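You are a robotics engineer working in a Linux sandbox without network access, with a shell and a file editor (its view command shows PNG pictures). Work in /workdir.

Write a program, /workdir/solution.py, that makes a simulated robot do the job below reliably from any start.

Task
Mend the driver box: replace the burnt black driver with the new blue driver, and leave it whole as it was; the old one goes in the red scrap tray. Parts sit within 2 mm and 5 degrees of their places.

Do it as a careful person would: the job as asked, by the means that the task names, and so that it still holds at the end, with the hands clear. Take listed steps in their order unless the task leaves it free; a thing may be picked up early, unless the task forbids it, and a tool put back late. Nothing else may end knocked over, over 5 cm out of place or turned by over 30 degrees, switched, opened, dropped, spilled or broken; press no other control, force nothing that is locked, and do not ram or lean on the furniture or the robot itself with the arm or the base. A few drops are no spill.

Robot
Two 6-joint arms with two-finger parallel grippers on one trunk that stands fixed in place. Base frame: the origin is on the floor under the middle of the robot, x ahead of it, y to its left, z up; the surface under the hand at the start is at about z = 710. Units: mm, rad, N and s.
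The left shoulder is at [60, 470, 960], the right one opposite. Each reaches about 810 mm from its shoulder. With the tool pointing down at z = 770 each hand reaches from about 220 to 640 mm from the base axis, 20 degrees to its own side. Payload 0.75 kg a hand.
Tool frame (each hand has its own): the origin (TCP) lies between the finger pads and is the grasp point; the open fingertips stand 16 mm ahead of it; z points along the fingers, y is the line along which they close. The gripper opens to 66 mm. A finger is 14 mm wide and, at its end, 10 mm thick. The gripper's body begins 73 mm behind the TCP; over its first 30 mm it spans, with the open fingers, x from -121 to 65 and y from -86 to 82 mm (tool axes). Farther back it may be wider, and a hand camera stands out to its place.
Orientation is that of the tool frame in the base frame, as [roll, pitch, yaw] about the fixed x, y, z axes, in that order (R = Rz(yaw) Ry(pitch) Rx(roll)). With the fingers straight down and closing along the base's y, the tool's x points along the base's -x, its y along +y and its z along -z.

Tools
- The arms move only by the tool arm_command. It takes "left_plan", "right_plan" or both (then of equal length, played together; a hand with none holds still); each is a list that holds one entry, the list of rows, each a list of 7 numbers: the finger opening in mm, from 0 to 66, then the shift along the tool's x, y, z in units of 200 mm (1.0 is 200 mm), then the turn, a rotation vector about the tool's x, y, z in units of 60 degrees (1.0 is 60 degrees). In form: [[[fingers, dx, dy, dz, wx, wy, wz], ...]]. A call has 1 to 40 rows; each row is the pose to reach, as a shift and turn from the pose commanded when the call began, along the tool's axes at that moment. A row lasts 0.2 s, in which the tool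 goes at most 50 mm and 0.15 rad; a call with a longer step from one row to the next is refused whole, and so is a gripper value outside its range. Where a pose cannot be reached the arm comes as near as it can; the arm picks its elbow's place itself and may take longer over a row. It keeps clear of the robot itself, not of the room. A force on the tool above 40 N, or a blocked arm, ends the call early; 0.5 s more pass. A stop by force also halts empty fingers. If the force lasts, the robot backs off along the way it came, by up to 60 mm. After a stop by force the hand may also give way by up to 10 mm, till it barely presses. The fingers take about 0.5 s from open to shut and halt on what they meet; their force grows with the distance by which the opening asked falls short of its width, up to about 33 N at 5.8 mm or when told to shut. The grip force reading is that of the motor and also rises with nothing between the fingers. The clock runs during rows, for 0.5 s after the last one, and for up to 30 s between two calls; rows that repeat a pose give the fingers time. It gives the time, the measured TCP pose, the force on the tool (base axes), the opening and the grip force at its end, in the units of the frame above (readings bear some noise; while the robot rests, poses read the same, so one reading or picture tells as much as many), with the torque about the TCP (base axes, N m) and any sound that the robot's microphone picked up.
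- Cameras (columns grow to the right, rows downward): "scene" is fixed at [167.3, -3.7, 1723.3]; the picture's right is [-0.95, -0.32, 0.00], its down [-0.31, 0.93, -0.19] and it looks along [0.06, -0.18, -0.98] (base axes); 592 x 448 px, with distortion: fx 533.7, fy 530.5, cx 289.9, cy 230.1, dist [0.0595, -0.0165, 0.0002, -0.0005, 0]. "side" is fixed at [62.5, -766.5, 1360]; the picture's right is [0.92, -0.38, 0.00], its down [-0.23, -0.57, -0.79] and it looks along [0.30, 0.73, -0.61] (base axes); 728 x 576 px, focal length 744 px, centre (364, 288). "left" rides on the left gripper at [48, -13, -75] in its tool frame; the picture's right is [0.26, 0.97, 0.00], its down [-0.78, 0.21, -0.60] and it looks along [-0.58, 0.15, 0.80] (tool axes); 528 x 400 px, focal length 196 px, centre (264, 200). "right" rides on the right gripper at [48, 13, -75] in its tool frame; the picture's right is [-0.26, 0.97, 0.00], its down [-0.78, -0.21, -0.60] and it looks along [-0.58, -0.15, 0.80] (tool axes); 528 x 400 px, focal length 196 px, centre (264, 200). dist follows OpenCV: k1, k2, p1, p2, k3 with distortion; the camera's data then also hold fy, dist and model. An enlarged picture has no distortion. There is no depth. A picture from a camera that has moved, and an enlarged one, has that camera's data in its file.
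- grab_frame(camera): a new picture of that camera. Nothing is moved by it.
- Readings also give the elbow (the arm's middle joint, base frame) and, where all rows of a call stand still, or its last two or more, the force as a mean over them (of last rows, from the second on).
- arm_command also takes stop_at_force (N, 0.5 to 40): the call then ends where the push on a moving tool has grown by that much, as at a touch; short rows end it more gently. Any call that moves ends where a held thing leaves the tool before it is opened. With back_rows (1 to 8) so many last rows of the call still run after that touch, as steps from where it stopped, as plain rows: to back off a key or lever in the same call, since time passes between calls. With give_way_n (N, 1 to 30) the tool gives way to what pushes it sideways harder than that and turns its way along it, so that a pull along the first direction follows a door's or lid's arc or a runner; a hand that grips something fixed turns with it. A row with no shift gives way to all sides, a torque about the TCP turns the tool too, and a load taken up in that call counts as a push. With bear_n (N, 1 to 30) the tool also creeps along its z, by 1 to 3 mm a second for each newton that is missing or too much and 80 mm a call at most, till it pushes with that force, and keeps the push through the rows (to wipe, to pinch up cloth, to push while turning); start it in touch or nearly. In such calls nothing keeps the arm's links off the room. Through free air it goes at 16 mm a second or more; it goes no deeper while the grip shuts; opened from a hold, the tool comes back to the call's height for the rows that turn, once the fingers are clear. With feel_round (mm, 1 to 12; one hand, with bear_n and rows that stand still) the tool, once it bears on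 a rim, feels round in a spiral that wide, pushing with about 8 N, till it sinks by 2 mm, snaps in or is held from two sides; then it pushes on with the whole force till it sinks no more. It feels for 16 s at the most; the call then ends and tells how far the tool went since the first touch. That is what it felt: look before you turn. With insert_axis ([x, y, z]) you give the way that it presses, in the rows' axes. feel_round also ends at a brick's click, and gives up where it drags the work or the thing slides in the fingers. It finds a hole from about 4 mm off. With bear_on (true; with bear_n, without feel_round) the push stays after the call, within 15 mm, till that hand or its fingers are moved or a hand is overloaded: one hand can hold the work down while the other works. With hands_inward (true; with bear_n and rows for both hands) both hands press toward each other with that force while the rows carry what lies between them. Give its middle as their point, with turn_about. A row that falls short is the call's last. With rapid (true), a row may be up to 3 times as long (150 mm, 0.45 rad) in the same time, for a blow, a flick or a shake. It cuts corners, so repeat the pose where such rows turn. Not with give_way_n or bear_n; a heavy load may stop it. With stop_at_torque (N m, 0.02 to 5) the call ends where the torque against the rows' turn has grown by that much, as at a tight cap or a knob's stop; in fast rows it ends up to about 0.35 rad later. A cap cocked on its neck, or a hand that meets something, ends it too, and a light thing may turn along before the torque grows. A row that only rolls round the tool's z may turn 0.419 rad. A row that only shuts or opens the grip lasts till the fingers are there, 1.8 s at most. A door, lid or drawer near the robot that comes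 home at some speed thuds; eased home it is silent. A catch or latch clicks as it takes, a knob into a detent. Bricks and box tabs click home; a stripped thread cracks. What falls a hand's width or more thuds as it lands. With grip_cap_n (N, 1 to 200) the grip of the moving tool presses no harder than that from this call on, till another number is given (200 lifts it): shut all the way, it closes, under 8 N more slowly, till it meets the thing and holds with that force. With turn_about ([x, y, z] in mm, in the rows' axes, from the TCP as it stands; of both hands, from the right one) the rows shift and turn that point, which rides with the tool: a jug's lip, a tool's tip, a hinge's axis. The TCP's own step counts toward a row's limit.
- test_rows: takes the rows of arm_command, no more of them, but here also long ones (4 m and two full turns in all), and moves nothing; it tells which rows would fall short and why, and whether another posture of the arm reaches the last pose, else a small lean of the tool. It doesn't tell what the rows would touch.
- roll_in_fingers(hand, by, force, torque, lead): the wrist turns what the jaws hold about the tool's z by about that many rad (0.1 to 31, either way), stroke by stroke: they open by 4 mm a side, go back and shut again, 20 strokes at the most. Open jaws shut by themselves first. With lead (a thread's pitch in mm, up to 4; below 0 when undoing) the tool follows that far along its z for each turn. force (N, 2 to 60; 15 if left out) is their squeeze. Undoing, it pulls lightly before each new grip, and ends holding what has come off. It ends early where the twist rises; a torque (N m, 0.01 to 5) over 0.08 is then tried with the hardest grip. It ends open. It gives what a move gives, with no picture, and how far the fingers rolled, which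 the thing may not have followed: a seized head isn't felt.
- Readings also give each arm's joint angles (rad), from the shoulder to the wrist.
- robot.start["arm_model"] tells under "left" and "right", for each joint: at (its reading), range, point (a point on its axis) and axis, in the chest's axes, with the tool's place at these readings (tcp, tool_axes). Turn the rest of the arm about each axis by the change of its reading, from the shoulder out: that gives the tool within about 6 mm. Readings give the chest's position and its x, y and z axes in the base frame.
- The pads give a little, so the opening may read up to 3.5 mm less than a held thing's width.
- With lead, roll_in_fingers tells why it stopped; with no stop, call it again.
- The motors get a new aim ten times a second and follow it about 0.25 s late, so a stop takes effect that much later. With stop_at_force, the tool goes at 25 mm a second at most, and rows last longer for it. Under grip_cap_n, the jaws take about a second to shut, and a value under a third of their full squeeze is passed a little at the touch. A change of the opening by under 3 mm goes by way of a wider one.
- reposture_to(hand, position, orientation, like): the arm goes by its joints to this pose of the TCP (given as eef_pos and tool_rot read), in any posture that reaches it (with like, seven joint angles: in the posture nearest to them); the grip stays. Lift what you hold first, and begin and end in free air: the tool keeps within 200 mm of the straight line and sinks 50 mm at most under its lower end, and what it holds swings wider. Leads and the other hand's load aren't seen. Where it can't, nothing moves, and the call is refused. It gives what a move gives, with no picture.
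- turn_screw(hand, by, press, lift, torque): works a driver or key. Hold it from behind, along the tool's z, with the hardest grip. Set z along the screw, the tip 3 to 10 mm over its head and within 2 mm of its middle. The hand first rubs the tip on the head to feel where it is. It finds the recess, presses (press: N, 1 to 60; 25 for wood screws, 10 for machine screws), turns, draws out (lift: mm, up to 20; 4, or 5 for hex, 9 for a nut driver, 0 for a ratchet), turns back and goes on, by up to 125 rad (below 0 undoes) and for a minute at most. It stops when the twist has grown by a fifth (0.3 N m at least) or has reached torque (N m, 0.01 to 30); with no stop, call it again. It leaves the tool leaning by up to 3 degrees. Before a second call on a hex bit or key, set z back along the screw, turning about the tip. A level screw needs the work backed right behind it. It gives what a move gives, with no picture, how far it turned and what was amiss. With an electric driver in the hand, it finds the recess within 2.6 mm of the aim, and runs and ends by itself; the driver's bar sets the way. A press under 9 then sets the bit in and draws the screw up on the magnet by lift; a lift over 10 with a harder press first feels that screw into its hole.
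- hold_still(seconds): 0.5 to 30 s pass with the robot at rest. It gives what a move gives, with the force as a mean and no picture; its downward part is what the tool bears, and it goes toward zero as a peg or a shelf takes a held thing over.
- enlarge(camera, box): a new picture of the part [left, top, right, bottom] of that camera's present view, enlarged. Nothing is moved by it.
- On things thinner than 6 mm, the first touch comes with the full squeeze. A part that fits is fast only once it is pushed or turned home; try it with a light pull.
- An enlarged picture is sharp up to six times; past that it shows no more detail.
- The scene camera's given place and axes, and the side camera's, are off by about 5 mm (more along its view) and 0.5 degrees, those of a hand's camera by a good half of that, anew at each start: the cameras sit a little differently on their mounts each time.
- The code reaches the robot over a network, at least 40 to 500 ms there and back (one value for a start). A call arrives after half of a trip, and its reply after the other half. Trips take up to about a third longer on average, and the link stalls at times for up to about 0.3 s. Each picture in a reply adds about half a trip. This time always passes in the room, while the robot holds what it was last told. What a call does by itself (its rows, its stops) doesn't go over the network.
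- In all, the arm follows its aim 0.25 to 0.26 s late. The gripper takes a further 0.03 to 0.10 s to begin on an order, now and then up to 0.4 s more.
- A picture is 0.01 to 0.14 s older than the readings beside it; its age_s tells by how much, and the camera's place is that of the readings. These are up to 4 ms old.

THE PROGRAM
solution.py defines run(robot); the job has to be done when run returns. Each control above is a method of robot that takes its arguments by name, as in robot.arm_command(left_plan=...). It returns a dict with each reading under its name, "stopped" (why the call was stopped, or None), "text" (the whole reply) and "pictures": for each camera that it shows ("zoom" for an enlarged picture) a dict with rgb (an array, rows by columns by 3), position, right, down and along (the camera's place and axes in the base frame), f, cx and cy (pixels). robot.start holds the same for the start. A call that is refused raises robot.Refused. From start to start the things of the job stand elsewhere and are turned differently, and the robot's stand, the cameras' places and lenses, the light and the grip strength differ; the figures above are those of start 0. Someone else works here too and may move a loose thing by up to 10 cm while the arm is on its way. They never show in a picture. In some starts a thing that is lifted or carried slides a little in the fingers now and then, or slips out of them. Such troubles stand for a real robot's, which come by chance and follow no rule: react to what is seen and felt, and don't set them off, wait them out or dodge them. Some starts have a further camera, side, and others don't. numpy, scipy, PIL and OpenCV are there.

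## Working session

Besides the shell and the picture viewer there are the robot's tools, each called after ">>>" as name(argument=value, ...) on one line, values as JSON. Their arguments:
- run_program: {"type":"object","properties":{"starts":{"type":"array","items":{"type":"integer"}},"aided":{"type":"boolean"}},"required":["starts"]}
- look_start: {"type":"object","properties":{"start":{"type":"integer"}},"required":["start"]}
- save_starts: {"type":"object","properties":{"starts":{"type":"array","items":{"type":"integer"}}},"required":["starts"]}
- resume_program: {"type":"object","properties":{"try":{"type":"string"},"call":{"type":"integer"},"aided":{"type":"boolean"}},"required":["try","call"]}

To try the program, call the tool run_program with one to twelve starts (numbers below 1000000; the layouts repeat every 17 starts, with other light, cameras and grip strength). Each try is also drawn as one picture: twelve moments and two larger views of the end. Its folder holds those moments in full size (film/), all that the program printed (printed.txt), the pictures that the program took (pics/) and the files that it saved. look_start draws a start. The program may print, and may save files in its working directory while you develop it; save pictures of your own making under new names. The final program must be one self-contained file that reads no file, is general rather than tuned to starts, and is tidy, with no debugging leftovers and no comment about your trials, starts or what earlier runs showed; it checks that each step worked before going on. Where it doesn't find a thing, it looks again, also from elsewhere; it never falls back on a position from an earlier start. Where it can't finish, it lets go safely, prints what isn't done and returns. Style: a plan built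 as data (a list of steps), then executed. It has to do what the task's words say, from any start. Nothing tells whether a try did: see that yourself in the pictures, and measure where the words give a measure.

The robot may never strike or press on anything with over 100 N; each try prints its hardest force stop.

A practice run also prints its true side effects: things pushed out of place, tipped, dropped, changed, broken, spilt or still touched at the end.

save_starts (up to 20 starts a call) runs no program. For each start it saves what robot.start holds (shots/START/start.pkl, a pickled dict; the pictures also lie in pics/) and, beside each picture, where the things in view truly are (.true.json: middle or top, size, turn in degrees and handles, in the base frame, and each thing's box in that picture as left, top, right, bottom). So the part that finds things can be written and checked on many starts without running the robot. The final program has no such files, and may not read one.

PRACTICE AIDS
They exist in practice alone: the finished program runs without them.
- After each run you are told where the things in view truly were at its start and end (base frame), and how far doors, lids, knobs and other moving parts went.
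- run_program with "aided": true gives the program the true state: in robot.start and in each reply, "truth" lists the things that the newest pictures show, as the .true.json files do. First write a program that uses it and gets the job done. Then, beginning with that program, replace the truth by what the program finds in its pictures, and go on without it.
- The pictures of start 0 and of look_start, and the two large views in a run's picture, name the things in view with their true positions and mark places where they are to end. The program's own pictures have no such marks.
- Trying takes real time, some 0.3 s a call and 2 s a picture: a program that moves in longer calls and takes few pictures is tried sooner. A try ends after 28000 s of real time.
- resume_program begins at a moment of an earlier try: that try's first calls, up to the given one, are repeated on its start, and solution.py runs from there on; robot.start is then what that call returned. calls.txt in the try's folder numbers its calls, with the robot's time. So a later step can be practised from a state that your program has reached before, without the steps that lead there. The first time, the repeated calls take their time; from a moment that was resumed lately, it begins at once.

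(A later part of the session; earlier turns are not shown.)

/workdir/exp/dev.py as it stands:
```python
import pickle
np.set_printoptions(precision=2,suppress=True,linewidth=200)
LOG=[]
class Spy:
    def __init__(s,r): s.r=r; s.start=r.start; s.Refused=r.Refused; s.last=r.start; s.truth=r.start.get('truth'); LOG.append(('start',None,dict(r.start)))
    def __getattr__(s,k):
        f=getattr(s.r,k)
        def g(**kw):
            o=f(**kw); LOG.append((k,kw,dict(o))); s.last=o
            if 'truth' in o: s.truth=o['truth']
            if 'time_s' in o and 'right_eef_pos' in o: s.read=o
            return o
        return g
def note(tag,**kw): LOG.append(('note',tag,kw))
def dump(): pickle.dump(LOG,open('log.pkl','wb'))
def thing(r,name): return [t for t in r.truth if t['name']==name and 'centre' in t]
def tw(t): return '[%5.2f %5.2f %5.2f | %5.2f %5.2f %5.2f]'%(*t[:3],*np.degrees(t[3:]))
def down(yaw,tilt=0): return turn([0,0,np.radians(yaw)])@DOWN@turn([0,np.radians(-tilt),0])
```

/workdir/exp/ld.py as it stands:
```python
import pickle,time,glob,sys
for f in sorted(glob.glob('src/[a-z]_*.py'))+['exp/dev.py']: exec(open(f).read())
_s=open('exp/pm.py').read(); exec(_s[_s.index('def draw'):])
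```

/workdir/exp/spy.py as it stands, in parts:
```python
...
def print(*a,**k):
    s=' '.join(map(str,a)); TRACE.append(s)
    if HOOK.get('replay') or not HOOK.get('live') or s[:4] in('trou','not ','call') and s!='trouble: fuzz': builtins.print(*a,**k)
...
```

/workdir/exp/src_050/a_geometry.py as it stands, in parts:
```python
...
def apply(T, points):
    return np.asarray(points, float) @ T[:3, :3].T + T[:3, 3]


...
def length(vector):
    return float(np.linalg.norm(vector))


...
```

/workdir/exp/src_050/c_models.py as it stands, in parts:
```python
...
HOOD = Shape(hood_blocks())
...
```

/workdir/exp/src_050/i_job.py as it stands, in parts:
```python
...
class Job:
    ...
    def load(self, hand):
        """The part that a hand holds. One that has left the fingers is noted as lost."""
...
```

>>> run_program(starts=[284,285,286,287,288,289,290,291,292,293,294,295])

```text
start 284: the program ran to its end; ended at 335 s after 146 calls; force stops 0; side effects: none; picture: runs/050_start284/film.png
truly, at the start (base frame, mm): blue driver middle [355.0, 97.0, 768.0], turned -90.0 degrees; blue driver middle [355.0, 59.0, 768.0], turned -90.0 degrees; blue driver middle [455.0, 139.0, 722.0], turned -45.0 degrees; blue driver middle [355.0, -17.0, 768.0], turned -90.0 degrees; white slotted hood middle [355.0, 40.0, 770.0], turned -90.0 degrees; burnt black driver middle [355.0, 21.0, 768.0], turned -90.0 degrees; red scrap tray top [305.0, -160.0, 714.0], turned -90.0 degrees; green spares tray middle [305.0, 230.0, 714.0], turned -90.0 degrees; stepper driver box middle [355.0, 40.0, 736.0], turned -90.0 degrees; red scrap tray middle [305.0, -160.0, 722.0], turned -90.0 degrees; leaflet middle [629.0, -51.0, 843.0], turned -98.0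 degrees
truly, at the end (base frame, mm): blue driver middle [355.0, 97.0, 768.0], turned -90.0 degrees; blue driver middle [355.0, 59.0, 768.0], turned -90.0 degrees; blue driver middle [355.0, 21.0, 767.0], turned -90.0 degrees; blue driver middle [355.0, -17.0, 768.0], turned -90.0 degrees; white slotted hood middle [355.0, 40.0, 770.0], turned -90.0 degrees; burnt black driver middle [302.0, -159.0, 726.0], turned -120.0 degrees; red scrap tray top [305.0, -160.0, 714.0], turned -90.0 degrees; green spares tray middle [305.0, 230.0, 714.0], turned -90.0 degrees; red scrap tray middle [305.0, -160.0, 722.0], turned -90.0 degrees; stepper driver box middle [355.0, 40.0, 736.0], turned -90.0 degrees
done: find the box, the trays and the new driver
done: take the hood off and set it down
done: find the burnt driver
done: put the burnt driver in the scrap tray
done: plug the new driver in
done: put the hood back
done: move the hands clear

start 285: the program ran to its end; ended at 348 s after 140 calls; force stops 0; side effects: none; picture: runs/050_start285/film.png
truly, at the start (base frame, mm): blue driver middle [455.0, -53.0, 768.0], turned -90.0 degrees; blue driver middle [455.0, -91.0, 768.0], turned -90.0 degrees; blue driver middle [555.0, 23.0, 722.0], turned 77.0 degrees; blue driver middle [455.0, -167.0, 768.0], turned -90.0 degrees; white slotted hood middle [455.0, -110.0, 770.0], turned -90.0 degrees; burnt black driver middle [455.0, -129.0, 768.0], turned -90.0 degrees; red scrap tray top [405.0, -310.0, 714.0], turned -90.0 degrees; green spares tray middle [405.0, 80.0, 714.0], turned -90.0 degrees; red scrap tray middle [405.0, -310.0, 722.0], turned -90.0 degrees; stepper driver box middle [455.0, -110.0, 736.0], turned -90.0 degrees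; leaflet middle [774.0, -189.0, 843.0], turned -87.0 degrees
truly, at the end (base frame, mm): blue driver middle [455.0, -53.0, 768.0], turned -90.0 degrees; blue driver middle [455.0, -91.0, 768.0], turned -90.0 degrees; blue driver middle [455.0, -129.0, 767.0], turned -90.0 degrees; blue driver middle [455.0, -167.0, 768.0], turned -90.0 degrees; white slotted hood middle [455.0, -110.0, 770.0], turned -90.0 degrees; burnt black driver middle [408.0, -308.0, 726.0], turned -91.0 degrees; red scrap tray top [405.0, -310.0, 714.0], turned -90.0 degrees; red scrap tray middle [405.0, -310.0, 722.0], turned -90.0 degrees; stepper driver box middle [455.0, -110.0, 736.0], turned -90.0 degrees; green spares tray middle [405.0, 80.0, 714.0], turned -90.0 degrees
done: find the box, the trays and the new driver
done: take the hood off and set it down
done: find the burnt driver
done: put the burnt driver in the scrap tray
done: plug the new driver in
done: put the hood back
done: move the hands clear

start 286: the program ran to its end; ended at 274 s after 128 calls; force stops 0; side effects: none; picture: runs/050_start286/film.png
truly, at the start (base frame, mm): blue driver middle [405.0, -3.0, 768.0], turned -90.0 degrees; blue driver middle [405.0, -41.0, 768.0], turned -90.0 degrees; blue driver middle [463.0, 144.0, 722.0], turned -170.0 degrees; blue driver middle [405.0, -117.0, 768.0], turned -90.0 degrees; white slotted hood middle [405.0, -60.0, 770.0], turned -90.0 degrees; burnt black driver middle [405.0, -79.0, 768.0], turned -90.0 degrees; red scrap tray top [355.0, -260.0, 714.0], turned -90.0 degrees; green spares tray middle [355.0, 130.0, 714.0], turned -90.0 degrees; stepper driver box middle [405.0, -60.0, 736.0], turned -90.0 degrees;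 red scrap tray middle [355.0, -260.0, 722.0], turned -90.0 degrees; leaflet middle [658.0, -169.0, 843.0], turned -91.0 degrees
truly, at the end (base frame, mm): blue driver middle [405.0, -3.0, 768.0], turned -90.0 degrees; blue driver middle [405.0, -41.0, 768.0], turned -90.0 degrees; blue driver middle [405.0, -79.0, 767.0], turned -90.0 degrees; blue driver middle [405.0, -117.0, 768.0], turned -90.0 degrees; white slotted hood middle [405.0, -60.0, 770.0], turned -90.0 degrees; burnt black driver middle [367.0, -261.0, 726.0], turned -90.0 degrees; red scrap tray top [355.0, -260.0, 714.0], turned -90.0 degrees; red scrap tray middle [355.0, -260.0, 722.0], turned -90.0 degrees; green spares tray middle [355.0, 130.0, 714.0], turned -90.0 degrees; stepper driver box middle [405.0, -60.0, 736.0], turned -90.0 degrees
done: find the box, the trays and the new driver
done: take the hood off and set it down
done: find the burnt driver
done: put the burnt driver in the scrap tray
done: plug the new driver in
done: put the hood back
done: move the hands clear

start 287: the program ran to its end; ended at 312 s after 137 calls; force stops 0; side effects: none; picture: runs/050_start287/film.png
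truly, at the start (base frame, mm): blue driver middle [355.0, -3.0, 768.0], turned -90.0 degrees; blue driver middle [355.0, -41.0, 768.0], turned -90.0 degrees; blue driver middle [460.0, 126.0, 722.0], turned -84.0 degrees; blue driver middle [355.0, -117.0, 768.0], turned -90.0 degrees; white slotted hood middle [355.0, -60.0, 770.0], turned -90.0 degrees; burnt black driver middle [355.0, -79.0, 768.0], turned -90.0 degrees; red scrap tray top [305.0, -260.0, 714.0], turned -90.0 degrees; red scrap tray middle [305.0, -260.0, 722.0], turned -90.0 degrees; green spares tray middle [305.0, 130.0, 714.0], turned -90.0 degrees; stepper driver box middle [355.0, -60.0, 736.0], turned -90.0 degrees; leaflet middle [607.0, 49.0, 843.0], turned -93.0 degrees
truly, at the end (base frame, mm): blue driver middle [356.0, -2.0, 768.0], turned -90.0 degrees; blue driver middle [356.0, -40.0, 768.0], turned -90.0 degrees; blue driver middle [356.0, -78.0, 767.0], turned -90.0 degrees; blue driver middle [356.0, -116.0, 768.0], turned -90.0 degrees; white slotted hood middle [356.0, -59.0, 770.0], turned -90.0 degrees; burnt black driver middle [307.0, -264.0, 726.0], turned -91.0 degrees; red scrap tray top [305.0, -260.0, 714.0], turned -90.0 degrees; red scrap tray middle [305.0, -260.0, 722.0], turned -90.0 degrees; green spares tray middle [305.0, 130.0, 714.0], turned -90.0 degrees; stepper driver box middle [356.0, -59.0, 736.0], turned -90.0 degrees
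done: find the box, the trays and the new driver
done: take the hood off and set it down
done: find the burnt driver
done: put the burnt driver in the scrap tray
done: plug the new driver in
done: put the hood back
done: move the hands clear

start 288: the program ran to its end; ended at 254 s after 117 calls; force stops 0; side effects: none; picture: runs/050_start288/film.png
truly, at the start (base frame, mm): blue driver middle [305.0, -3.0, 768.0], turned -90.0 degrees; blue driver middle [305.0, -41.0, 768.0], turned -90.0 degrees; blue driver middle [338.0, 117.0, 722.0], turned -21.0 degrees; blue driver middle [305.0, -117.0, 768.0], turned -90.0 degrees; white slotted hood middle [305.0, -60.0, 770.0], turned -90.0 degrees; burnt black driver middle [305.0, -79.0, 768.0], turned -90.0 degrees; red scrap tray top [255.0, -260.0, 714.0], turned -90.0 degrees; stepper driver box middle [305.0, -60.0, 736.0], turned -90.0 degrees; red scrap tray middle [255.0, -260.0, 722.0], turned -90.0 degrees; green spares tray middle [255.0, 130.0, 714.0], turned -90.0 degrees; leaflet middle [595.0, 6.0, 843.0], turned -87.0 degrees
truly, at the end (base frame, mm): blue driver middle [305.0, -3.0, 768.0], turned -90.0 degrees; blue driver middle [305.0, -41.0, 768.0], turned -90.0 degrees; blue driver middle [305.0, -79.0, 767.0], turned -90.0 degrees; blue driver middle [305.0, -117.0, 768.0], turned -90.0 degrees; white slotted hood middle [305.0, -60.0, 770.0], turned -90.0 degrees; burnt black driver middle [257.0, -261.0, 726.0], turned -61.0 degrees; red scrap tray top [255.0, -260.0, 714.0], turned -90.0 degrees; red scrap tray middle [255.0, -260.0, 722.0], turned -90.0 degrees; green spares tray middle [255.0, 130.0, 714.0], turned -90.0 degrees; stepper driver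 box middle [305.0, -60.0, 736.0], turned -90.0 degrees
done: find the box, the trays and the new driver
done: take the hood off and set it down
done: find the burnt driver
done: put the burnt driver in the scrap tray
done: plug the new driver in
done: put the hood back
done: move the hands clear

start 289: the program ran to its end; ended at 210 s after 105 calls; force stops 0; side effects: none; picture: runs/050_start289/film.png
truly, at the start (base frame, mm): blue driver middle [305.0, -3.0, 768.0], turned -90.0 degrees; blue driver middle [305.0, -41.0, 768.0], turned -90.0 degrees; blue driver middle [299.0, 138.0, 726.0], turned -18.0 degrees; blue driver middle [305.0, -117.0, 768.0], turned -90.0 degrees; white slotted hood middle [305.0, -60.0, 770.0], turned -90.0 degrees; burnt black driver middle [305.0, -79.0, 768.0], turned -90.0 degrees; red scrap tray top [255.0, -260.0, 714.0], turned -90.0 degrees; leaflet middle [590.0, -185.0, 843.0], turned -75.0 degrees; green spares tray middle [267.0, 122.0, 714.0], turned -114.0 degrees; stepper driver box middle [305.0, -60.0, 736.0], turned -90.0 degrees; red scrap tray middle [255.0, -260.0, 722.0], turned -90.0 degrees
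truly, at the end (base frame, mm): blue driver middle [305.0, -3.0, 768.0], turned -90.0 degrees; blue driver middle [305.0, -41.0, 768.0], turned -90.0 degrees; blue driver middle [305.0, -79.0, 767.0], turned -90.0 degrees; blue driver middle [305.0, -117.0, 768.0], turned -90.0 degrees; white slotted hood middle [305.0, -60.0, 770.0], turned -90.0 degrees; burnt black driver middle [257.0, -252.0, 726.0], turned -90.0 degrees; red scrap tray top [255.0, -260.0, 714.0], turned -90.0 degrees; red scrap tray middle [255.0, -260.0, 722.0], turned -90.0 degrees; green spares tray middle [267.0, 122.0, 714.0], turned -114.0 degrees; leaflet middle [590.0, -185.0, 843.0], turned -75.0 degrees; stepper driver box middle [305.0, -60.0, 736.0], turned -90.0 degrees
done: find the box, the trays and the new driver
done: take the hood off and set it down
done: find the burnt driver
done: put the burnt driver in the scrap tray
done: plug the new driver in
done: put the hood back
done: move the hands clear

start 290: the program ran to its end; ended at 272 s after 123 calls; force stops 0; side effects: none; picture: runs/050_start290/film.png
truly, at the start (base frame, mm): blue driver middle [455.0, -3.0, 768.0], turned -90.0 degrees; blue driver middle [455.0, -41.0, 768.0], turned -90.0 degrees; blue driver middle [554.0, -67.0, 722.0], turned 93.0 degrees; blue driver middle [455.0, -117.0, 768.0], turned -90.0 degrees; white slotted hood middle [455.0, -60.0, 770.0], turned -90.0 degrees; burnt black driver middle [455.0, -79.0, 768.0], turned -90.0 degrees; red scrap tray top [405.0, -260.0, 714.0], turned -90.0 degrees; red scrap tray middle [405.0, -260.0, 722.0], turned -90.0 degrees; green spares tray middle [405.0, 130.0, 714.0], turned -90.0 degrees; stepper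 driver box middle [455.0, -60.0, 736.0], turned -90.0 degrees; leaflet middle [745.0, -3.0, 843.0], turned -74.0 degrees
truly, at the end (base frame, mm): blue driver middle [455.0, -3.0, 768.0], turned -90.0 degrees; blue driver middle [455.0, -41.0, 768.0], turned -90.0 degrees; blue driver middle [455.0, -79.0, 767.0], turned -90.0 degrees; blue driver middle [455.0, -117.0, 768.0], turned -90.0 degrees; white slotted hood middle [455.0, -60.0, 770.0], turned -90.0 degrees; burnt black driver middle [405.0, -261.0, 726.0], turned -121.0 degrees; red scrap tray top [405.0, -260.0, 714.0], turned -90.0 degrees; red scrap tray middle [405.0, -260.0, 722.0], turned -90.0 degrees; green spares tray middle [405.0, 130.0, 714.0], turned -90.0 degrees; stepper driver box middle [455.0, -60.0, 736.0], turned -90.0 degrees
done: find the box, the trays and the new driver
done: take the hood off and set it down
done: find the burnt driver
done: put the burnt driver in the scrap tray
done: plug the new driver in
done: put the hood back
done: move the hands clear

start 291: the program ran to its end; ended at 246 s after 108 calls; force stops 0; side effects: none; picture: runs/050_start291/film.png
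truly, at the start (base frame, mm): blue driver middle [355.0, 47.0, 768.0], turned -90.0 degrees; blue driver middle [355.0, 9.0, 768.0], turned -90.0 degrees; blue driver middle [481.0, -77.0, 722.0], turned 46.0 degrees; blue driver middle [355.0, -67.0, 768.0], turned -90.0 degrees; white slotted hood middle [355.0, -10.0, 770.0], turned -90.0 degrees; burnt black driver middle [355.0, -29.0, 768.0], turned -90.0 degrees; red scrap tray top [305.0, -210.0, 714.0], turned -90.0 degrees; stepper driver box middle [355.0, -10.0, 736.0], turned -90.0 degrees; green spares tray middle [305.0, 180.0, 714.0], turned -90.0 degrees; red scrap tray middle [305.0, -210.0, 722.0], turned -90.0 degrees; leaflet middle [660.0, -89.0, 843.0], turned -92.0 degrees
truly, at the end (base frame, mm): blue driver middle [355.0, 47.0, 768.0], turned -90.0 degrees; blue driver middle [355.0, 9.0, 768.0], turned -90.0 degrees; blue driver middle [355.0, -29.0, 767.0], turned -90.0 degrees; blue driver middle [355.0, -67.0, 768.0], turned -90.0 degrees; white slotted hood middle [355.0, -10.0, 770.0], turned -90.0 degrees; burnt black driver middle [300.0, -210.0, 726.0], turned -89.0 degrees; red scrap tray top [305.0, -210.0, 714.0], turned -90.0 degrees; red scrap tray middle [305.0, -210.0, 722.0], turned -90.0 degrees; green spares tray middle [305.0, 180.0, 714.0], turned -90.0 degrees; stepper driver box middle [355.0, -10.0, 736.0], turned -90.0 degrees
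done: find the box, the trays and the new driver
done: take the hood off and set it down
done: find the burnt driver
done: put the burnt driver in the scrap tray
done: plug the new driver in
done: put the hood back
done: move the hands clear

start 292: the program ran to its end; ended at 377 s after 145 calls; force stops 0; side effects: none; picture: runs/050_start292/film.png
truly, at the start (base frame, mm): blue driver middle [305.0, 97.0, 768.0], turned -90.0 degrees; blue driver middle [305.0, 59.0, 768.0], turned -90.0 degrees; blue driver middle [430.0, 165.0, 722.0], turned 66.0 degrees; blue driver middle [305.0, -17.0, 768.0], turned -90.0 degrees; white slotted hood middle [305.0, 40.0, 770.0], turned -90.0 degrees; burnt black driver middle [305.0, 21.0, 768.0], turned -90.0 degrees; red scrap tray top [255.0, -160.0, 714.0], turned -90.0 degrees; stepper driver box middle [305.0, 40.0, 736.0], turned -90.0 degrees; green spares tray middle [255.0, 230.0, 714.0], turned -90.0 degrees; red scrap tray middle [255.0, -160.0, 722.0], turned -90.0 degrees; leaflet middle [597.0, 35.0, 843.0], turned -83.0 degrees
truly, at the end (base frame, mm): blue driver middle [305.0, 97.0, 768.0], turned -90.0 degrees; blue driver middle [305.0, 59.0, 768.0], turned -90.0 degrees; blue driver middle [305.0, 21.0, 767.0], turned -90.0 degrees; blue driver middle [305.0, -17.0, 768.0], turned -90.0 degrees; white slotted hood middle [305.0, 40.0, 770.0], turned -90.0 degrees; burnt black driver middle [259.0, -160.0, 726.0], turned -91.0 degrees; red scrap tray top [255.0, -160.0, 714.0], turned -90.0 degrees; green spares tray middle [255.0, 230.0, 714.0], turned -90.0 degrees; red scrap tray middle [255.0, -160.0, 722.0], turned -90.0 degrees; stepper driver box middle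 [305.0, 40.0, 736.0], turned -90.0 degrees
done: find the box, the trays and the new driver
trouble: the right arm stopped: stopped in row 1 (right hand): the held thing left the tool; the commanded pose is now the measured one
trouble: the hood slipped out of the fingers
trouble: the box cannot be made out where it was
done: take the hood off and set it down
done: find the burnt driver
done: put the burnt driver in the scrap tray
done: plug the new driver in
done: put the hood back
done: move the hands clear

start 293: the program ran to its end; ended at 304 s after 121 calls; force stops 0; side effects: none; picture: runs/050_start293/film.png
truly, at the start (base frame, mm): blue driver middle [305.0, 47.0, 768.0], turned -90.0 degrees; blue driver middle [305.0, 9.0, 768.0], turned -90.0 degrees; blue driver middle [348.0, 173.0, 726.0], turned -99.0 degrees; blue driver middle [305.0, -67.0, 768.0], turned -90.0 degrees; white slotted hood middle [305.0, -10.0, 770.0], turned -90.0 degrees; burnt black driver middle [305.0, -29.0, 768.0], turned -90.0 degrees; red scrap tray top [255.0, -210.0, 714.0], turned -90.0 degrees; green spares tray middle [348.0, 173.0, 714.0], turned -99.0 degrees; stepper driver box middle [305.0, -10.0, 736.0], turned -90.0 degrees; red scrap tray middle [255.0, -210.0, 722.0], turned -90.0 degrees; leaflet middle [631.0, -90.0, 843.0], turned -108.0 degrees
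truly, at the end (base frame, mm): blue driver middle [305.0, 47.0, 768.0], turned -90.0 degrees; blue driver middle [305.0, 9.0, 768.0], turned -90.0 degrees; blue driver middle [305.0, -29.0, 767.0], turned -90.0 degrees; blue driver middle [305.0, -67.0, 768.0], turned -90.0 degrees; white slotted hood middle [305.0, -10.0, 770.0], turned -90.0 degrees; burnt black driver middle [256.0, -208.0, 726.0], turned -84.0 degrees; red scrap tray top [255.0, -210.0, 714.0], turned -90.0 degrees; red scrap tray middle [255.0, -210.0, 722.0], turned -90.0 degrees; green spares tray middle [348.0, 173.0, 714.0], turned -99.0 degrees; stepper driver box middle [305.0, -10.0, 736.0], turned -90.0 degrees
done: find the box, the trays and the new driver
done: take the hood off and set it down
done: find the burnt driver
done: put the burnt driver in the scrap tray
done: plug the new driver in
done: put the hood back
done: move the hands clear

start 294: the program ran to its end; ended at 265 s after 127 calls; force stops 0; side effects: none; picture: runs/050_start294/film.png
truly, at the start (base frame, mm): blue driver middle [405.0, -3.0, 768.0], turned -90.0 degrees; blue driver middle [405.0, -41.0, 768.0], turned -90.0 degrees; blue driver middle [448.0, 95.0, 722.0], turned 3.0 degrees; blue driver middle [405.0, -117.0, 768.0], turned -90.0 degrees; white slotted hood middle [405.0, -60.0, 770.0], turned -90.0 degrees; burnt black driver middle [405.0, -79.0, 768.0], turned -90.0 degrees; red scrap tray top [355.0, -260.0, 714.0], turned -90.0 degrees; green spares tray middle [355.0, 130.0, 714.0], turned -90.0 degrees; stepper driver box middle [405.0, -60.0, 736.0], turned -90.0 degrees; red scrap tray middle [355.0, -260.0, 722.0], turned -90.0 degrees; leaflet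 middle [710.0, -147.0, 843.0], turned -86.0 degrees
truly, at the end (base frame, mm): blue driver middle [405.0, -3.0, 768.0], turned -90.0 degrees; blue driver middle [405.0, -41.0, 768.0], turned -90.0 degrees; blue driver middle [405.0, -79.0, 767.0], turned -90.0 degrees; blue driver middle [405.0, -117.0, 768.0], turned -90.0 degrees; white slotted hood middle [405.0, -60.0, 770.0], turned -90.0 degrees; burnt black driver middle [351.0, -259.0, 726.0], turned -90.0 degrees; red scrap tray top [355.0, -260.0, 714.0], turned -90.0 degrees; red scrap tray middle [355.0, -260.0, 722.0], turned -90.0 degrees; green spares tray middle [355.0, 130.0, 714.0], turned -90.0 degrees; stepper driver box middle [405.0, -60.0, 736.0], turned -90.0 degrees
done: find the box, the trays and the new driver
done: take the hood off and set it down
done: find the burnt driver
done: put the burnt driver in the scrap tray
done: plug the new driver in
done: put the hood back
done: move the hands clear

start 295: the program ran to its end; ended at 420 s after 152 calls; force stops 0; side effects: none; picture: runs/050_start295/film.png
truly, at the start (base frame, mm): blue driver middle [455.0, 97.0, 768.0], turned -90.0 degrees; blue driver middle [455.0, 59.0, 768.0], turned -90.0 degrees; blue driver middle [548.0, 243.0, 718.0], turned 2.0 degrees; blue driver middle [455.0, -17.0, 768.0], turned -90.0 degrees; white slotted hood middle [455.0, 40.0, 770.0], turned -90.0 degrees; burnt black driver middle [455.0, 21.0, 768.0], turned -90.0 degrees; red scrap tray top [405.0, -160.0, 714.0], turned -90.0 degrees; green spares tray middle [479.0, 246.0, 714.0], turned -70.0 degrees; red scrap tray middle [405.0, -160.0, 722.0], turned -90.0 degrees; stepper driver box middle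 [455.0, 40.0, 736.0], turned -90.0 degrees
truly, at the end (base frame, mm): blue driver middle [455.0, 97.0, 768.0], turned -90.0 degrees; blue driver middle [455.0, 59.0, 768.0], turned -90.0 degrees; blue driver middle [455.0, 21.0, 767.0], turned -90.0 degrees; blue driver middle [455.0, -17.0, 768.0], turned -90.0 degrees; white slotted hood middle [455.0, 40.0, 770.0], turned -90.0 degrees; burnt black driver middle [397.0, -157.0, 726.0], turned -121.0 degrees; red scrap tray top [406.0, -160.0, 714.0], turned -90.0 degrees; green spares tray middle [479.0, 246.0, 714.0], turned -70.0 degrees; red scrap tray middle [406.0, -160.0, 722.0], turned -90.0 degrees; stepper driver box middle [455.0, 40.0, 736.0], turned -90.0 degrees
done: find the box, the trays and the new driver
done: take the hood off and set it down
done: find the burnt driver
done: put the burnt driver in the scrap tray
done: plug the new driver in
done: put the hood back
done: move the hands clear
```

```bash
cd /workdir; ls -la exp/hs_*; cat /tmp/a.txt /tmp/b.txt; ps aux | grep mkhs | head -5
```

```text
-rw-r--r-- 1 agent agent 10351073 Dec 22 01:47 exp/hs_044_start102.pkl
runs/044_start102 11
agent     5307  0.0  0.1   5404  4208 ?        S    01:42   0:00 sh -c for d in runs/044_* runs/043_* runs/049_start230 runs/049_start227 runs/046_start266; do python exp/mkhs.py $d; done
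agent     5699  0.0  0.0   4320  2668 ?        S    01:59   0:00 grep mkhs
```

View /workdir/runs/050_start292/film.png

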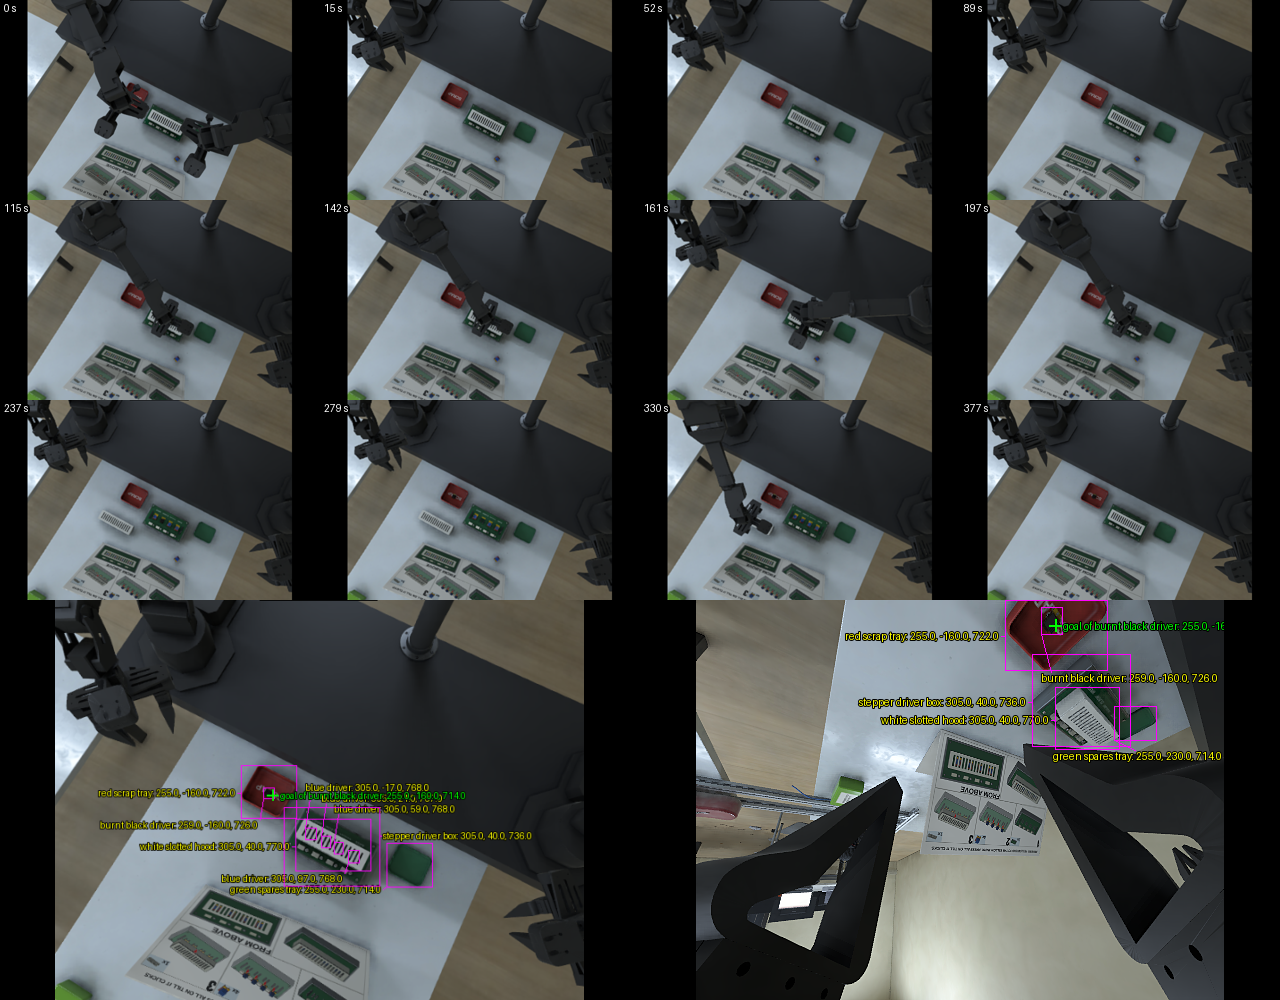

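```bash
cd /workdir && sleep 420; ls -la exp/hs_*; cat /tmp/a.txt /tmp/b.txt; cat src/g_planner.py
```

```text
-rw-r--r-- 1 agent agent 10351073 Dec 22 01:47 exp/hs_044_start102.pkl
-rw-r--r-- 1 agent agent 53781834 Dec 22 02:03 exp/hs_044_start106.pkl
-rw-r--r-- 1 agent agent 37366651 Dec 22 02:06 exp/hs_044_start109.pkl
runs/044_start102 11
runs/044_start106 14
runs/044_start109 23
# ---------------------------------------------------------------- choosing hands, grasps and ways

Carry = namedtuple("Carry", "hand grasp place final")
Drag = namedtuple("Drag", "hand touch shift")
HOVER = 30.0
REGRASP_COST = 4.0
CRAMPED_COST = 9.0
TIGHTEST = -0.25
UTMOST_STRAIN = 1.12


@lru_cache
def hand_points(opening, shut=None):
    """Points all over the hand, and on its pads when they have shut to a width (x, y, z, the room each needs,
    the further room it likes to have)."""
    points = []
    for back, side in product((0, 4, 9, 15, 22, 30, 40, 50, 60), (-1, 1)):
        xs = np.linspace(-5 - 0.4 * back, 5 + 0.19 * back + max(0.0, 0.4 * (back - 35)), 3)
        ys = {opening / 2 + 1.7 + 0.46 * back} | {gap / 2 + 0.1 * back for gap in (opening, shut or opening)}
        points += [(x, side * y, 16 - back) for x in xs for y in ys]
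    points += product((-38, 26), np.linspace(-84, 84, 7), (-72, -95))
    points += [(x, y, z) for x, z in ((42, -80), (56, -74), (63, -85)) for y in (-20, 0, 20)]
    points += [(x, y, z) for x, z in ((-70, -105), (-110, -90), (-121, -106), (-78, -135)) for y in (-22, 0, 22)]
    points += product((-35, 35), (-40, 40), (-135, -180, -225))
    points = np.array(points, np.float32)
    back = np.minimum(16 - points[:, 2:], 110)
    return np.hstack([points, 0.5 + 0.06 * back, 2.5 + 0.15 * back])


def part_points(part, T=np.eye(4), room=3.0):
    """The same for the outline of a part at a pose."""
    spans = [np.linspace(a, b, int((b - a) / 25) + 2) for a, b in zip(part.shape.corners[0], part.shape.corners[-1])]
    points = apply(T, list(product(*spans)))
    return np.hstack([points, np.full((len(points), 2), (room, 12.0))])


def room_left(poses, points, solids):
    """For each pose: 1 if the points have all the room they like, 0 if what they need, TIGHTEST if next to none."""
    poses, points = np.asarray(poses, np.float32), np.asarray(points, np.float32)
    extent = np.linalg.norm(points[:, :3], axis=1).max() + 25
    least = np.ones(len(poses), np.float32)
    for T, half in solids:
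        local = inverse(T).astype(np.float32) @ poses
        near = np.flatnonzero(((np.abs(local[:, :3, 3]) - half).max(1) < extent) & (least >= TIGHTEST))
        for batch in np.array_split(near, len(near) // 2000 + 1):
            gaps = np.abs(local[batch, :3, :3] @ points[:, :3].T + local[batch, :3, 3:]) - np.float32(half)[:, None]
            least[batch] = np.minimum(least[batch], ((gaps.max(1) - points[:, 3]) / points[:, 4]).min(1, initial=1))
    return least


def own_platform(hand):
    """The robot keeps a hand off its platform by that hand's readings."""
    return solid(pose(hand.bias[:3]), -500, 185, -999, 999, 0, 835)


def efforts(hand, poses, points, solids):
    """How hard each pose of the fingers is to take up from above; infinite if it can't be."""
    cost = np.full(len(poses), np.inf)
    able = np.flatnonzero(poses[:, 2, 2] < -0.45)
    if len(able):
        reads = hand.as_read(poses[able])
        strain = np.maximum(hand.chain.strain(reads), hand.chain.strain(raised(reads, HOVER)))
        able, strain = able[strain <= UTMOST_STRAIN], strain[strain <= UTMOST_STRAIN]
        room = room_left(poses[able], points, solids + [own_platform(hand)])
        cramp = np.where(room < TIGHTEST, np.inf, 2 * (1 - room) ** 2 + 30 * np.maximum(-room, 0))
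        cost[able] = 2 * strain ** 2 + (strain > 1) * (100 * strain - 92) + cramp + 1 + poses[able, 2, 2]
    return cost + 2.5 * sum(apart(poses, T) < 25 for T in hand.misgivings)


def pressing_efforts(hand, place, grasps):
    """An arm that is nearly stretched gives way too much to press a part home well."""
    spans = hand.chain.span(hand.as_read(place @ np.array([grasp.pose for grasp in grasps])))
    return 0.4 * np.maximum(np.linalg.norm(spans, axis=-1) + 40 - hand.chain.upper_arm - hand.chain.forearm, 0)


def grasp_efforts(hand, places, grasps, solids):
    """The efforts of holding a part at each place (rows) with each grasp (columns)."""
    costs = np.empty((len(places), len(grasps)))
    for gaps in {(grasp.opening, grasp.width) for grasp in grasps}:
        columns = [k for k, grasp in enumerate(grasps) if (grasp.opening, grasp.width) == gaps]
        poses = np.array(places)[:, None] @ np.array([grasps[k].pose for k in columns])
        each = efforts(hand, poses.reshape(-1, 4, 4), hand_points(*gaps), solids)
        costs[:, columns] = each.reshape(len(places), -1)
    return costs


def least_efforts(hands, part, places, solids):
    """How hard a part is to grip at each place."""
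    own = [grasp.cost for grasp in part.grasps]
    return np.min([grasp_efforts(hand, places, part.grasps, solids) + own for hand in hands], (0, 2))


def free_places(bench, part, rests, most):
    """Poses for a part on free spots of the table near the box."""
    spots = bench.table[np.argsort(np.linalg.norm(bench.table - bench.box[:2, 3], axis=1))]
    poses = np.array([[flat_pose(x, y, TABLE_Z, yaw) for yaw in np.radians(range(0, 360, 30))] for x, y in spots])
    if not len(poses):
        return []
    room = room_left(poses.reshape(-1, 4, 4), part_points(part, room=15.0), bench.solids(part)[1:])
    free = room.reshape(len(spots), -1) >= 0
    if part is bench.hood:
        for end in -55, 55:
            ends = (poses @ (0, end, 0, 1))[..., None, :2]
            free &= np.linalg.norm(ends - spots, axis=-1).min(-1) < 25
    free[np.cumsum(free.any(1)) > most] = False
    return [T @ rest for T in poses[free] for rest in rests]


def pinches(T):
    """Grasps for a driver at a pose in a cramped or far place: by what is uppermost of it, from any side."""
    points, grasps = apply(T, DRIVER_OUTLINE.points), []
    top = apply(T, NEW_DRIVER.points)[:, 2].max()
    for depth, heading in product((6.0, 10.0), np.radians(range(-180, 180, 10))):
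        axes = turn((0, 0, heading))
        upper = points[points[:, 2] > top - depth - 2] @ axes
        middle = axes @ (upper.min(0) + upper.max(0)) / 2
        width = 2 * np.ceil(np.ptp(upper[:, 1]) / 2)
        askew = np.arccos(min(1.0, np.abs(axes[:, 1] @ T[:3, :3]).max()))
        for tilt in np.radians(range(-55, 56, 5)):
            pad = *middle[:2], top - depth + 5 * np.cos(tilt) + 5 * abs(np.sin(tilt))
            cost = 10 + 4 * askew + 2 * tilt ** 2 - 0.3 * depth
            grasps.append(Grasp(inverse(T) @ grasp_pose(pad, heading, tilt), width, width + 6, cost, False))
    return grasps


def plan_carry(bench, hands, part, goals, goal_costs=0.0, plug=False):
    """The first carry of the cheapest way to bring a part to one of the goals, with stops to change the grip.
    A part that sits deep in the fingers may be let go when their tips touch, a little over its place."""
    solids, start = bench.solids(part), bench.pose_of(part)
    grasps = list(part.grasps)
    if part.hand:
        present = part.grasp._replace(pose=inverse(part.hold))
        grasps += [present._replace(pose=present.pose @ pose((0, 0, -7)), firm=False), present]
    elif part is not bench.hood and not part.plugged:
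        further = pinches(start)
        costs = np.min([grasp_efforts(hand, [start], further, solids)[0] for hand in hands], 0)
        grasps += likeliest(((-cost - g.cost, g) for cost, g in zip(costs, further) if np.isfinite(cost)), 30)
    own, weak = np.array([g.cost for g in grasps]), np.where([g.firm for g in grasps], 0, np.inf)

    def table(places):
        return np.array([grasp_efforts(hand, places, grasps, solids) for hand in hands])

    if part.hand:
        take = np.full((len(hands), len(grasps)), np.inf)
        take[hands.index(part.hand), -2:] = REGRASP_COST, 0
    else:
        hovers = raised(start, 45) @ np.array([grasp.pose for grasp in grasps])
        already_there = [apart(hovers, hand.pose) < 30 for hand in hands]
        take = table([start])[:, 0] + own - already_there + (weak if part.plugged else 0)
    finish = table(goals) + np.reshape(goal_costs, (-1, 1))
    if plug:
        finish += weak + own + [[pressing_efforts(hand, goal, grasps) for goal in goals] for hand in hands]
    places, onward = list(goals), finish
    if (take + finish.min(1)).min() > REGRASP_COST + 1 and np.isfinite(take).any():
        rests, leans = (part.stops[:1], []) if start[2, 2] > 0.7 else (part.stops, part.leans)
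        rests = rests + [rest for rest in part.rests[len(part.stops):] if rest[2, :3] @ start[2, :3] > 0.95]
        stops = free_places(bench, part, rests + leans, 24)
        if stops:
            at_stops = table(stops) + np.array([[length((T - bench.box)[:2, 3]) / 400] for T in stops])
            kind = np.arange(len(stops)) % len(rests + leans)
            leaning = kind >= len(rests)
            places += stops
            for _ in range(3):
                from_stop = (at_stops + own + onward.min(1)[:, None]).min((0, 2))
                from_stop = from_stop[np.arange(len(stops)) - kind * leaning] + 0.3 * leaning
                onward = np.concatenate([finish, at_stops + from_stop[:, None] + REGRASP_COST], 1)
    turning = np.array([length(turn_vector(inverse(start) @ place)) for place in places])
    total = take[:, None] + onward + 0.25 * turning[:, None]
    if not np.isfinite(total.min()):
        part.doubted = True
        raise Trouble(f"no hand can carry the {part.name} from where it is")
    h, p, g = np.unravel_index(total.argmin(), total.shape)
    return Carry(hands[h], grasps[g], places[p], p < len(goals))


def bearing_points(part, way):
    """Points on top of a loose part, each with how badly a fingertip that moves one way would hold there."""
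    steps = np.array(list(product((-0.2, 0, 0.2), repeat=3))) * np.ptp(part.shape.corners, axis=0)
    eye = part.pose[:3, 3] + 3000 * UP
    rays = apply(part.pose, part.shape.middle + steps) + np.array([-4, 0, 4])[:, None, None] * way - eye
    depths = np.minimum(part.shape.cast(part.pose, eye, rays.reshape(-1, 3))[0], 1.1).reshape(3, -1, 1)
    behind, points, ahead = eye + rays * depths
    rough, falling = np.abs(behind + ahead - 2 * points)[:, 2], np.maximum(behind - ahead, 0)[:, 2]
    return points, rough + falling + np.linalg.norm(steps, axis=1) / 20


def plan_drag(bench, hands, part):
    """Where shut fingertips can bear on a part that lies too near something to be gripped well, and the shift
    that brings it into the open. None if it needs no such shift, or there is none."""
    solids, start = bench.solids(part), part.pose
    if least_efforts(hands, part, [start], solids)[0] < CRAMPED_COST:
        return None
    shifts = [far * turn(angle * UP)[:, 0] for angle in np.radians(range(0, 360, 30)) for far in (40, 70, 110)]
    gripping = least_efforts(hands, part, [bench.settled(part, shifted(start, shift)) for shift in shifts], solids)
    ways = [shifted(start, share * shift) for shift in shifts for share in np.linspace(0, 1, 12)]
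    outline = part_points(part, room=0.0)
    room = np.reshape([room_left(ways, outline, [one]) for one in solids[1:]], (-1, len(shifts), 12))
    blocked = np.any(room < np.minimum(room[..., :1], 0) - 0.2, (0, 2))
    costs = np.where(blocked, np.inf, gripping + np.linalg.norm(shifts, axis=1) / 50 - 2 * room[..., -1].min(0))
    shift = shifts[costs.argmin()]
    points, slips = bearing_points(part, shift / length(shift))
    angles = list(product(np.radians(range(-180, 180, 15)), np.radians(range(-45, 46, 15))))
    touches = np.array([pose(point + 5 * abs(np.sin(tilt)) * UP, pointing_down(heading, tilt)) @ pose((0, 0, -16))
                        for point in points for heading, tilt in angles])
    own, tips = [solid(raised(start, -6), *block[:6]) for block in part.shape.blocks if block[7]], hand_points(SHUT)
    total = np.array([efforts(hand, touches, tips, solids + own) + efforts(hand, shifted(touches, shift), tips, solids)
                      for hand in hands]) + np.repeat(slips, len(angles))
    h, k = np.unravel_index(total.argmin(), total.shape)
    return Drag(hands[h], touches[k], shift) if costs.min() + total.min() < 3 * CRAMPED_COST else None


def plan_lookout(bench, hands, point, distance, facing=None):
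    """A hand and a pose from which its camera has a point in the free part of its picture."""
    angles = list(product(np.radians(range(-180, 180, 15)), np.radians(range(-20, 50, 10))))
    costs, choices = [], []
    for hand in hands:
        eye = apply(inverse(hand.fingers), hand.camera.eye)
        seen = eye + distance * (0.9 * hand.camera.axes[2] - 0.42 * hand.camera.axes[1])
        poses = np.array([pose(point, pointing_down(*pair)) @ pose(-seen) for pair in angles])
        askew = 0 if facing is None else 3 * (1 - np.cos(np.array(angles)[:, 0] - facing))
        turning = 0.1 * np.abs(hand.chain.joints(hand.as_read(poses)) - hand.joints).max(1)
        leaning = 3 * (1 + poses[:, 2, 2])
        costs += list(efforts(hand, poses, hand_points(OPEN), bench.solids()) + askew + turning + leaning)
        choices += [(hand, T) for T in poses]
    if not np.isfinite(min(costs)):
        raise Trouble("no hand can get a view of the place")
    return choices[int(np.argmin(costs))]


def loaded_points(opening, load):
    points = hand_points(round(opening))
    return np.vstack([points, part_points(load, load.hold)]) if load else points


def plan_sidestep(bench, load, above):
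    """A pose beside a given one, from which a hand's camera sees past its load what is below that one."""
    hand = load.hand
    poses = np.array([above @ pose((0, hand.camera.eye[1] + aside, 0)) for aside in (-75, 75, -45, 45, 0)])
    costs = efforts(hand, poses, loaded_points(hand.width, load), bench.solids(load)) + (0, 0, 3, 3, 9)
    return poses[costs.argmin()] if np.isfinite(costs.min()) else above


def plan_way(bench, hand, goal, load=None, opening=None):
    """Poses that lead the fingers up from where they are, over all things and down to a goal."""
    points = loaded_points(max(hand.width, opening or 0), load)
    solids, ends, ways = bench.solids(load) + [own_platform(hand)], (hand.pose, goal), []
    for level, pull_in in product((BOARD_Z + 55, BOARD_Z + 110, BOARD_Z + 190), (0, 70, 150)):
        tops = [raised(T, max(0.0, level - apply(T, points[:, :3])[:, 2].min())) for T in ends]
        knots = [hand.chain.joints(hand.as_read(T)) for T in tops]
        if pull_in:
            inward = [hand.chain.shoulder[:2] - T[:2, 3] for T in tops]
            near = [shifted(T, (*(pull_in * way / length(way)), 0)) for T, way in zip(tops, inward)]
            knots[1:1] = [hand.chain.joints(hand.as_read(T)) for T in near]
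        way = [ends[0], tops[0]]
        for a, b in zip(knots, knots[1:]):
            count = int(np.ceil(np.abs((b - a) * (4.5, 4.5, 3.5, 2, 2, 1.1)).max() / 0.26)) + 1
            way += [hand.as_seen(hand.chain.forward(q)[0]) for q in np.linspace(a, b, count + 1)[1:-1]]
        way += [tops[1], goal]
        dense = np.array([T for A, B in zip(way, way[1:]) for T in between(A, B, 12.0, 0.1)])
        room = room_left(dense[np.minimum(*(apart(dense, T) for T in ends)) > 20], points, solids).min(initial=1)
        ways.append((min(room, 0.4), -len(ways), way[1:]))
        if room >= 0.4:
            break
    room, _, way = max(ways, key=lambda entry: entry[:2])
    if room < TIGHTEST - 0.05:
        raise Trouble(f"the {hand.side} hand has no free way")
    return way
```

```bash
cd /workdir && cat > exp/hs_list.py <<'EOF'
exec(open('exp/ld.py').read())
for f in sorted(glob.glob('exp/hs_*.pkl')):
    if len(sys.argv)>1 and not any(a in f for a in sys.argv[1:]): continue
    D=pickle.load(open(f,'rb'))
    for d in D:
        t=d['truth'].get('white slotted hood')
        g=d['got']
        if g is not None:
            c=apply(g,HOOD.middle); s='got %s tilt %.0f yaw %.0f'%(c.round(),np.degrees(np.arccos(g[2,2])),np.degrees(np.arctan2(-g[0,1],g[1,1])))
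            e=length(c-t['centre']) if t else -1
        else: s='None'; e=-1
        print(d['run'],d['n'],d['cam'],len(d['views']),'known' if d['pose'] is not None else 'lost',d['reach'],s,'| true',t and (t['centre'],t.get('yaw'),t.get('tilt')),'err %.0f'%e)
EOF
python exp/hs_list.py; python - <<'EOF'
import pickle
d=pickle.load(open('/workdir/exp/hs_044_start102.pkl','rb'))
print(d[3]['truth']['white slotted hood'])
EOF
```

```text
044_start102 39 scene 4 lost 450 got [423. -12. 706.] tilt 3 yaw 7 | true ([415.0, -20.0, 727.0], -82.0, 180) err 24
044_start102 51 left 1 known 140 got [425.  -9. 731.] tilt 179 yaw 8 | true ([415.0, -20.0, 727.0], -82.0, 180) err 16
044_start102 53 left 1 known 140 got [426. -11. 727.] tilt 179 yaw 7 | true ([415.0, -20.0, 727.0], -82.0, 180) err 14
044_start102 55 left 1 known 140 got [428. -11. 729.] tilt 180 yaw 7 | true ([415.0, -20.0, 727.0], -82.0, 180) err 16
044_start102 69 left 1 known 140 got [415. 202. 795.] tilt 83 yaw 119 | true ([393.0, 184.0, 795.0], -33.0, 90) err 28
044_start102 72 left 1 known 140 got [419. 186. 807.] tilt 89 yaw 75 | true ([393.0, 184.0, 795.0], 20.0, 90) err 29
044_start102 74 left 1 known 140 got [402. 196. 797.] tilt 88 yaw -140 | true ([393.0, 184.0, 795.0], 20.0, 90) err 15
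044_start102 76 left 1 known 140 got [412. 188. 795.] tilt 92 yaw -75 | true ([393.0, 184.0, 795.0], 20.0, 90) err 20
044_start102 92 left 1 known 140 got [528. 197. 711.] tilt 3 yaw 121 | true ([519.0, 188.0, 727.0], 30.0, 0) err 20
044_start102 98 left 1 known 140 got [524. 194. 731.] tilt 1 yaw 120 | true ([519.0, 188.0, 727.0], 30.0, 0) err 8
044_start102 100 left 1 known 140 got [525. 194. 728.] tilt 0 yaw 120 | true ([519.0, 188.0, 727.0], 30.0, 0) err 8
044_start106 38 scene 9 lost 450 got [376.   5. 730.] tilt 92 yaw -179 | true ([161.0, 63.0, 727.0], -86.0, 180) err 222
044_start106 54 right 1 known 140 None | true ([161.0, 63.0, 727.0], -86.0, 180) err -1
044_start106 57 scene 9 known 450 got [341.  -6. 734.] tilt 150 yaw -178 | true ([161.0, 63.0, 727.0], -86.0, 180) err 193
044_start106 77 scene 2 known 450 got [336. -34. 753.] tilt 148 yaw -176 | true ([161.0, 63.0, 727.0], -86.0, 180) err 201
044_start106 87 left 1 known 140 None | true ([161.0, 63.0, 727.0], -86.0, 180) err -1
044_start106 90 scene 9 known 450 None | true ([161.0, 63.0, 727.0], -86.0, 180) err -1
044_start106 100 side 9 known 450 None | true ([161.0, 63.0, 727.0], -86.0, 180) err -1
044_start106 110 right 1 known 450 None | true ([161.0, 63.0, 727.0], -86.0, 180) err -1
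044_start106 112 right 1 known 450 None | true ([161.0, 63.0, 727.0], -86.0, 180) err -1
044_start106 115 left 1 known 450 None | true ([161.0, 63.0, 727.0], -86.0, 180) err -1
044_start106 117 left 1 known 450 got [568.  45. 739.] tilt 140 yaw 161 | true ([161.0, 63.0, 727.0], -86.0, 180) err 408
044_start106 127 left 1 known 140 None | true ([161.0, 63.0, 727.0], -86.0, 180) err -1
044_start106 133 scene 9 known 450 got [595.  40. 739.] tilt 132 yaw 163 | true ([161.0, 63.0, 727.0], -86.0, 180) err 435
044_start106 150 scene 2 known 450 got [594.  43. 743.] tilt 132 yaw 163 | true ([161.0, 63.0, 727.0], -86.0, 180) err 434
044_start109 40 scene 9 lost 450 None | true ([511.0, -128.0, 734.0], -89.0, 90) err -1
044_start109 50 side 5 lost 450 got [ 516. -127.  728.] tilt 90 yaw 1 | true ([511.0, -128.0, 734.0], -89.0, 90) err 8
044_start109 62 right 1 known 140 got [ 521. -139.  733.] tilt 90 yaw 1 | true ([511.0, -128.0, 734.0], -89.0, 90) err 15
044_start109 67 right 1 known 140 got [ 508. -170.  734.] tilt 90 yaw 1 | true ([498.0, -157.0, 734.0], -88.0, 90) err 16
044_start109 69 right 1 known 140 got [ 511. -170.  732.] tilt 89 yaw 1 | true ([498.0, -157.0, 734.0], -88.0, 90) err 18
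044_start109 74 right 1 known 140 got [ 497. -196.  734.] tilt 91 yaw -7 | true ([486.0, -185.0, 734.0], -96.0, 90) err 16
044_start109 77 right 1 known 140 got [ 505. -194.  743.] tilt 90 yaw -7 | true ([486.0, -185.0, 734.0], -96.0, 90) err 23
044_start109 79 right 1 known 140 got [ 505. -197.  735.] tilt 90 yaw -8 | true ([486.0, -185.0, 734.0], -96.0, 90) err 22
044_start109 94 right 1 known 140 got [307. -59. 796.] tilt 91 yaw 150 | true ([309.0, -52.0, 795.0], -84.0, 90) err 8
044_start109 98 left 1 known 140 got [310. -60. 794.] tilt 91 yaw 176 | true ([309.0, -52.0, 795.0], -84.0, 90) err 8
044_start109 100 left 1 known 140 got [306. -58. 796.] tilt 90 yaw 92 | true ([309.0, -52.0, 795.0], -84.0, 90) err 7
044_start109 113 left 1 known 140 got [478. 182. 731.] tilt 2 yaw -29 | true ([473.0, 187.0, 727.0], -120.0, 0) err 9
044_start109 119 left 1 known 140 got [474. 180. 727.] tilt 1 yaw -30 | true ([473.0, 187.0, 727.0], -120.0, 0) err 7
044_start109 121 left 1 known 140 got [475. 181. 727.] tilt 0 yaw -31 | true ([473.0, 187.0, 727.0], -120.0, 0) err 6
044_start109 131 scene 4 lost 450 got [487. 183. 722.] tilt 1 yaw -32 | true ([483.0, 187.0, 727.0], -121.0, 0) err 7
044_start109 143 left 1 known 140 got [482. 177. 729.] tilt 2 yaw -32 | true ([483.0, 187.0, 727.0], -121.0, 0) err 10
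044_start109 145 left 1 known 140 got [483. 179. 728.] tilt 0 yaw -32 | true ([483.0, 187.0, 727.0], -121.0, 0) err 8
044_start109 155 scene 4 lost 450 got [499. 184. 720.] tilt 1 yaw -49 | true ([495.0, 189.0, 727.0], -139.0, 0) err 10
044_start109 167 left 1 known 140 got [495. 181. 728.] tilt 2 yaw -50 | true ([495.0, 189.0, 727.0], -139.0, 0) err 8
044_start109 169 left 1 known 140 got [495. 183. 727.] tilt 0 yaw -50 | true ([495.0, 189.0, 727.0], -139.0, 0) err 6
044_start109 180 scene 2 lost 450 got [491. 187. 725.] tilt 0 yaw -49 | true ([488.0, 193.0, 727.0], -139.0, 0) err 7
044_start109 190 left 1 known 140 got [487. 184. 729.] tilt 2 yaw -50 | true ([488.0, 193.0, 727.0], -139.0, 0) err 9
044_start109 192 left 1 known 140 got [489. 186. 728.] tilt 1 yaw -50 | true ([488.0, 193.0, 727.0], -139.0, 0) err 7
{'name': 'white slotted hood', 'centre': [415.0, -20.0, 727.0], 'size': [170.0, 48.0, 35.0], 'yaw': -82.0, 'tilt': 180, 'foot_top_z': [710.0, 745.0]}
```

```bash
cd /workdir && sleep 120; ls -la exp/hs_*; cat /tmp/a.txt /tmp/b.txt; python exp/hs_list.py 123
```

```text
-rw-r--r-- 1 agent agent 10351073 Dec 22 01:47 exp/hs_044_start102.pkl
-rw-r--r-- 1 agent agent 53781834 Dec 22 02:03 exp/hs_044_start106.pkl
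-rw-r--r-- 1 agent agent 37366651 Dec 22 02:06 exp/hs_044_start109.pkl
-rw-r--r-- 1 agent agent      698 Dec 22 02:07 exp/hs_list.py
runs/044_start102 11
runs/044_start106 14
runs/044_start109 23
```

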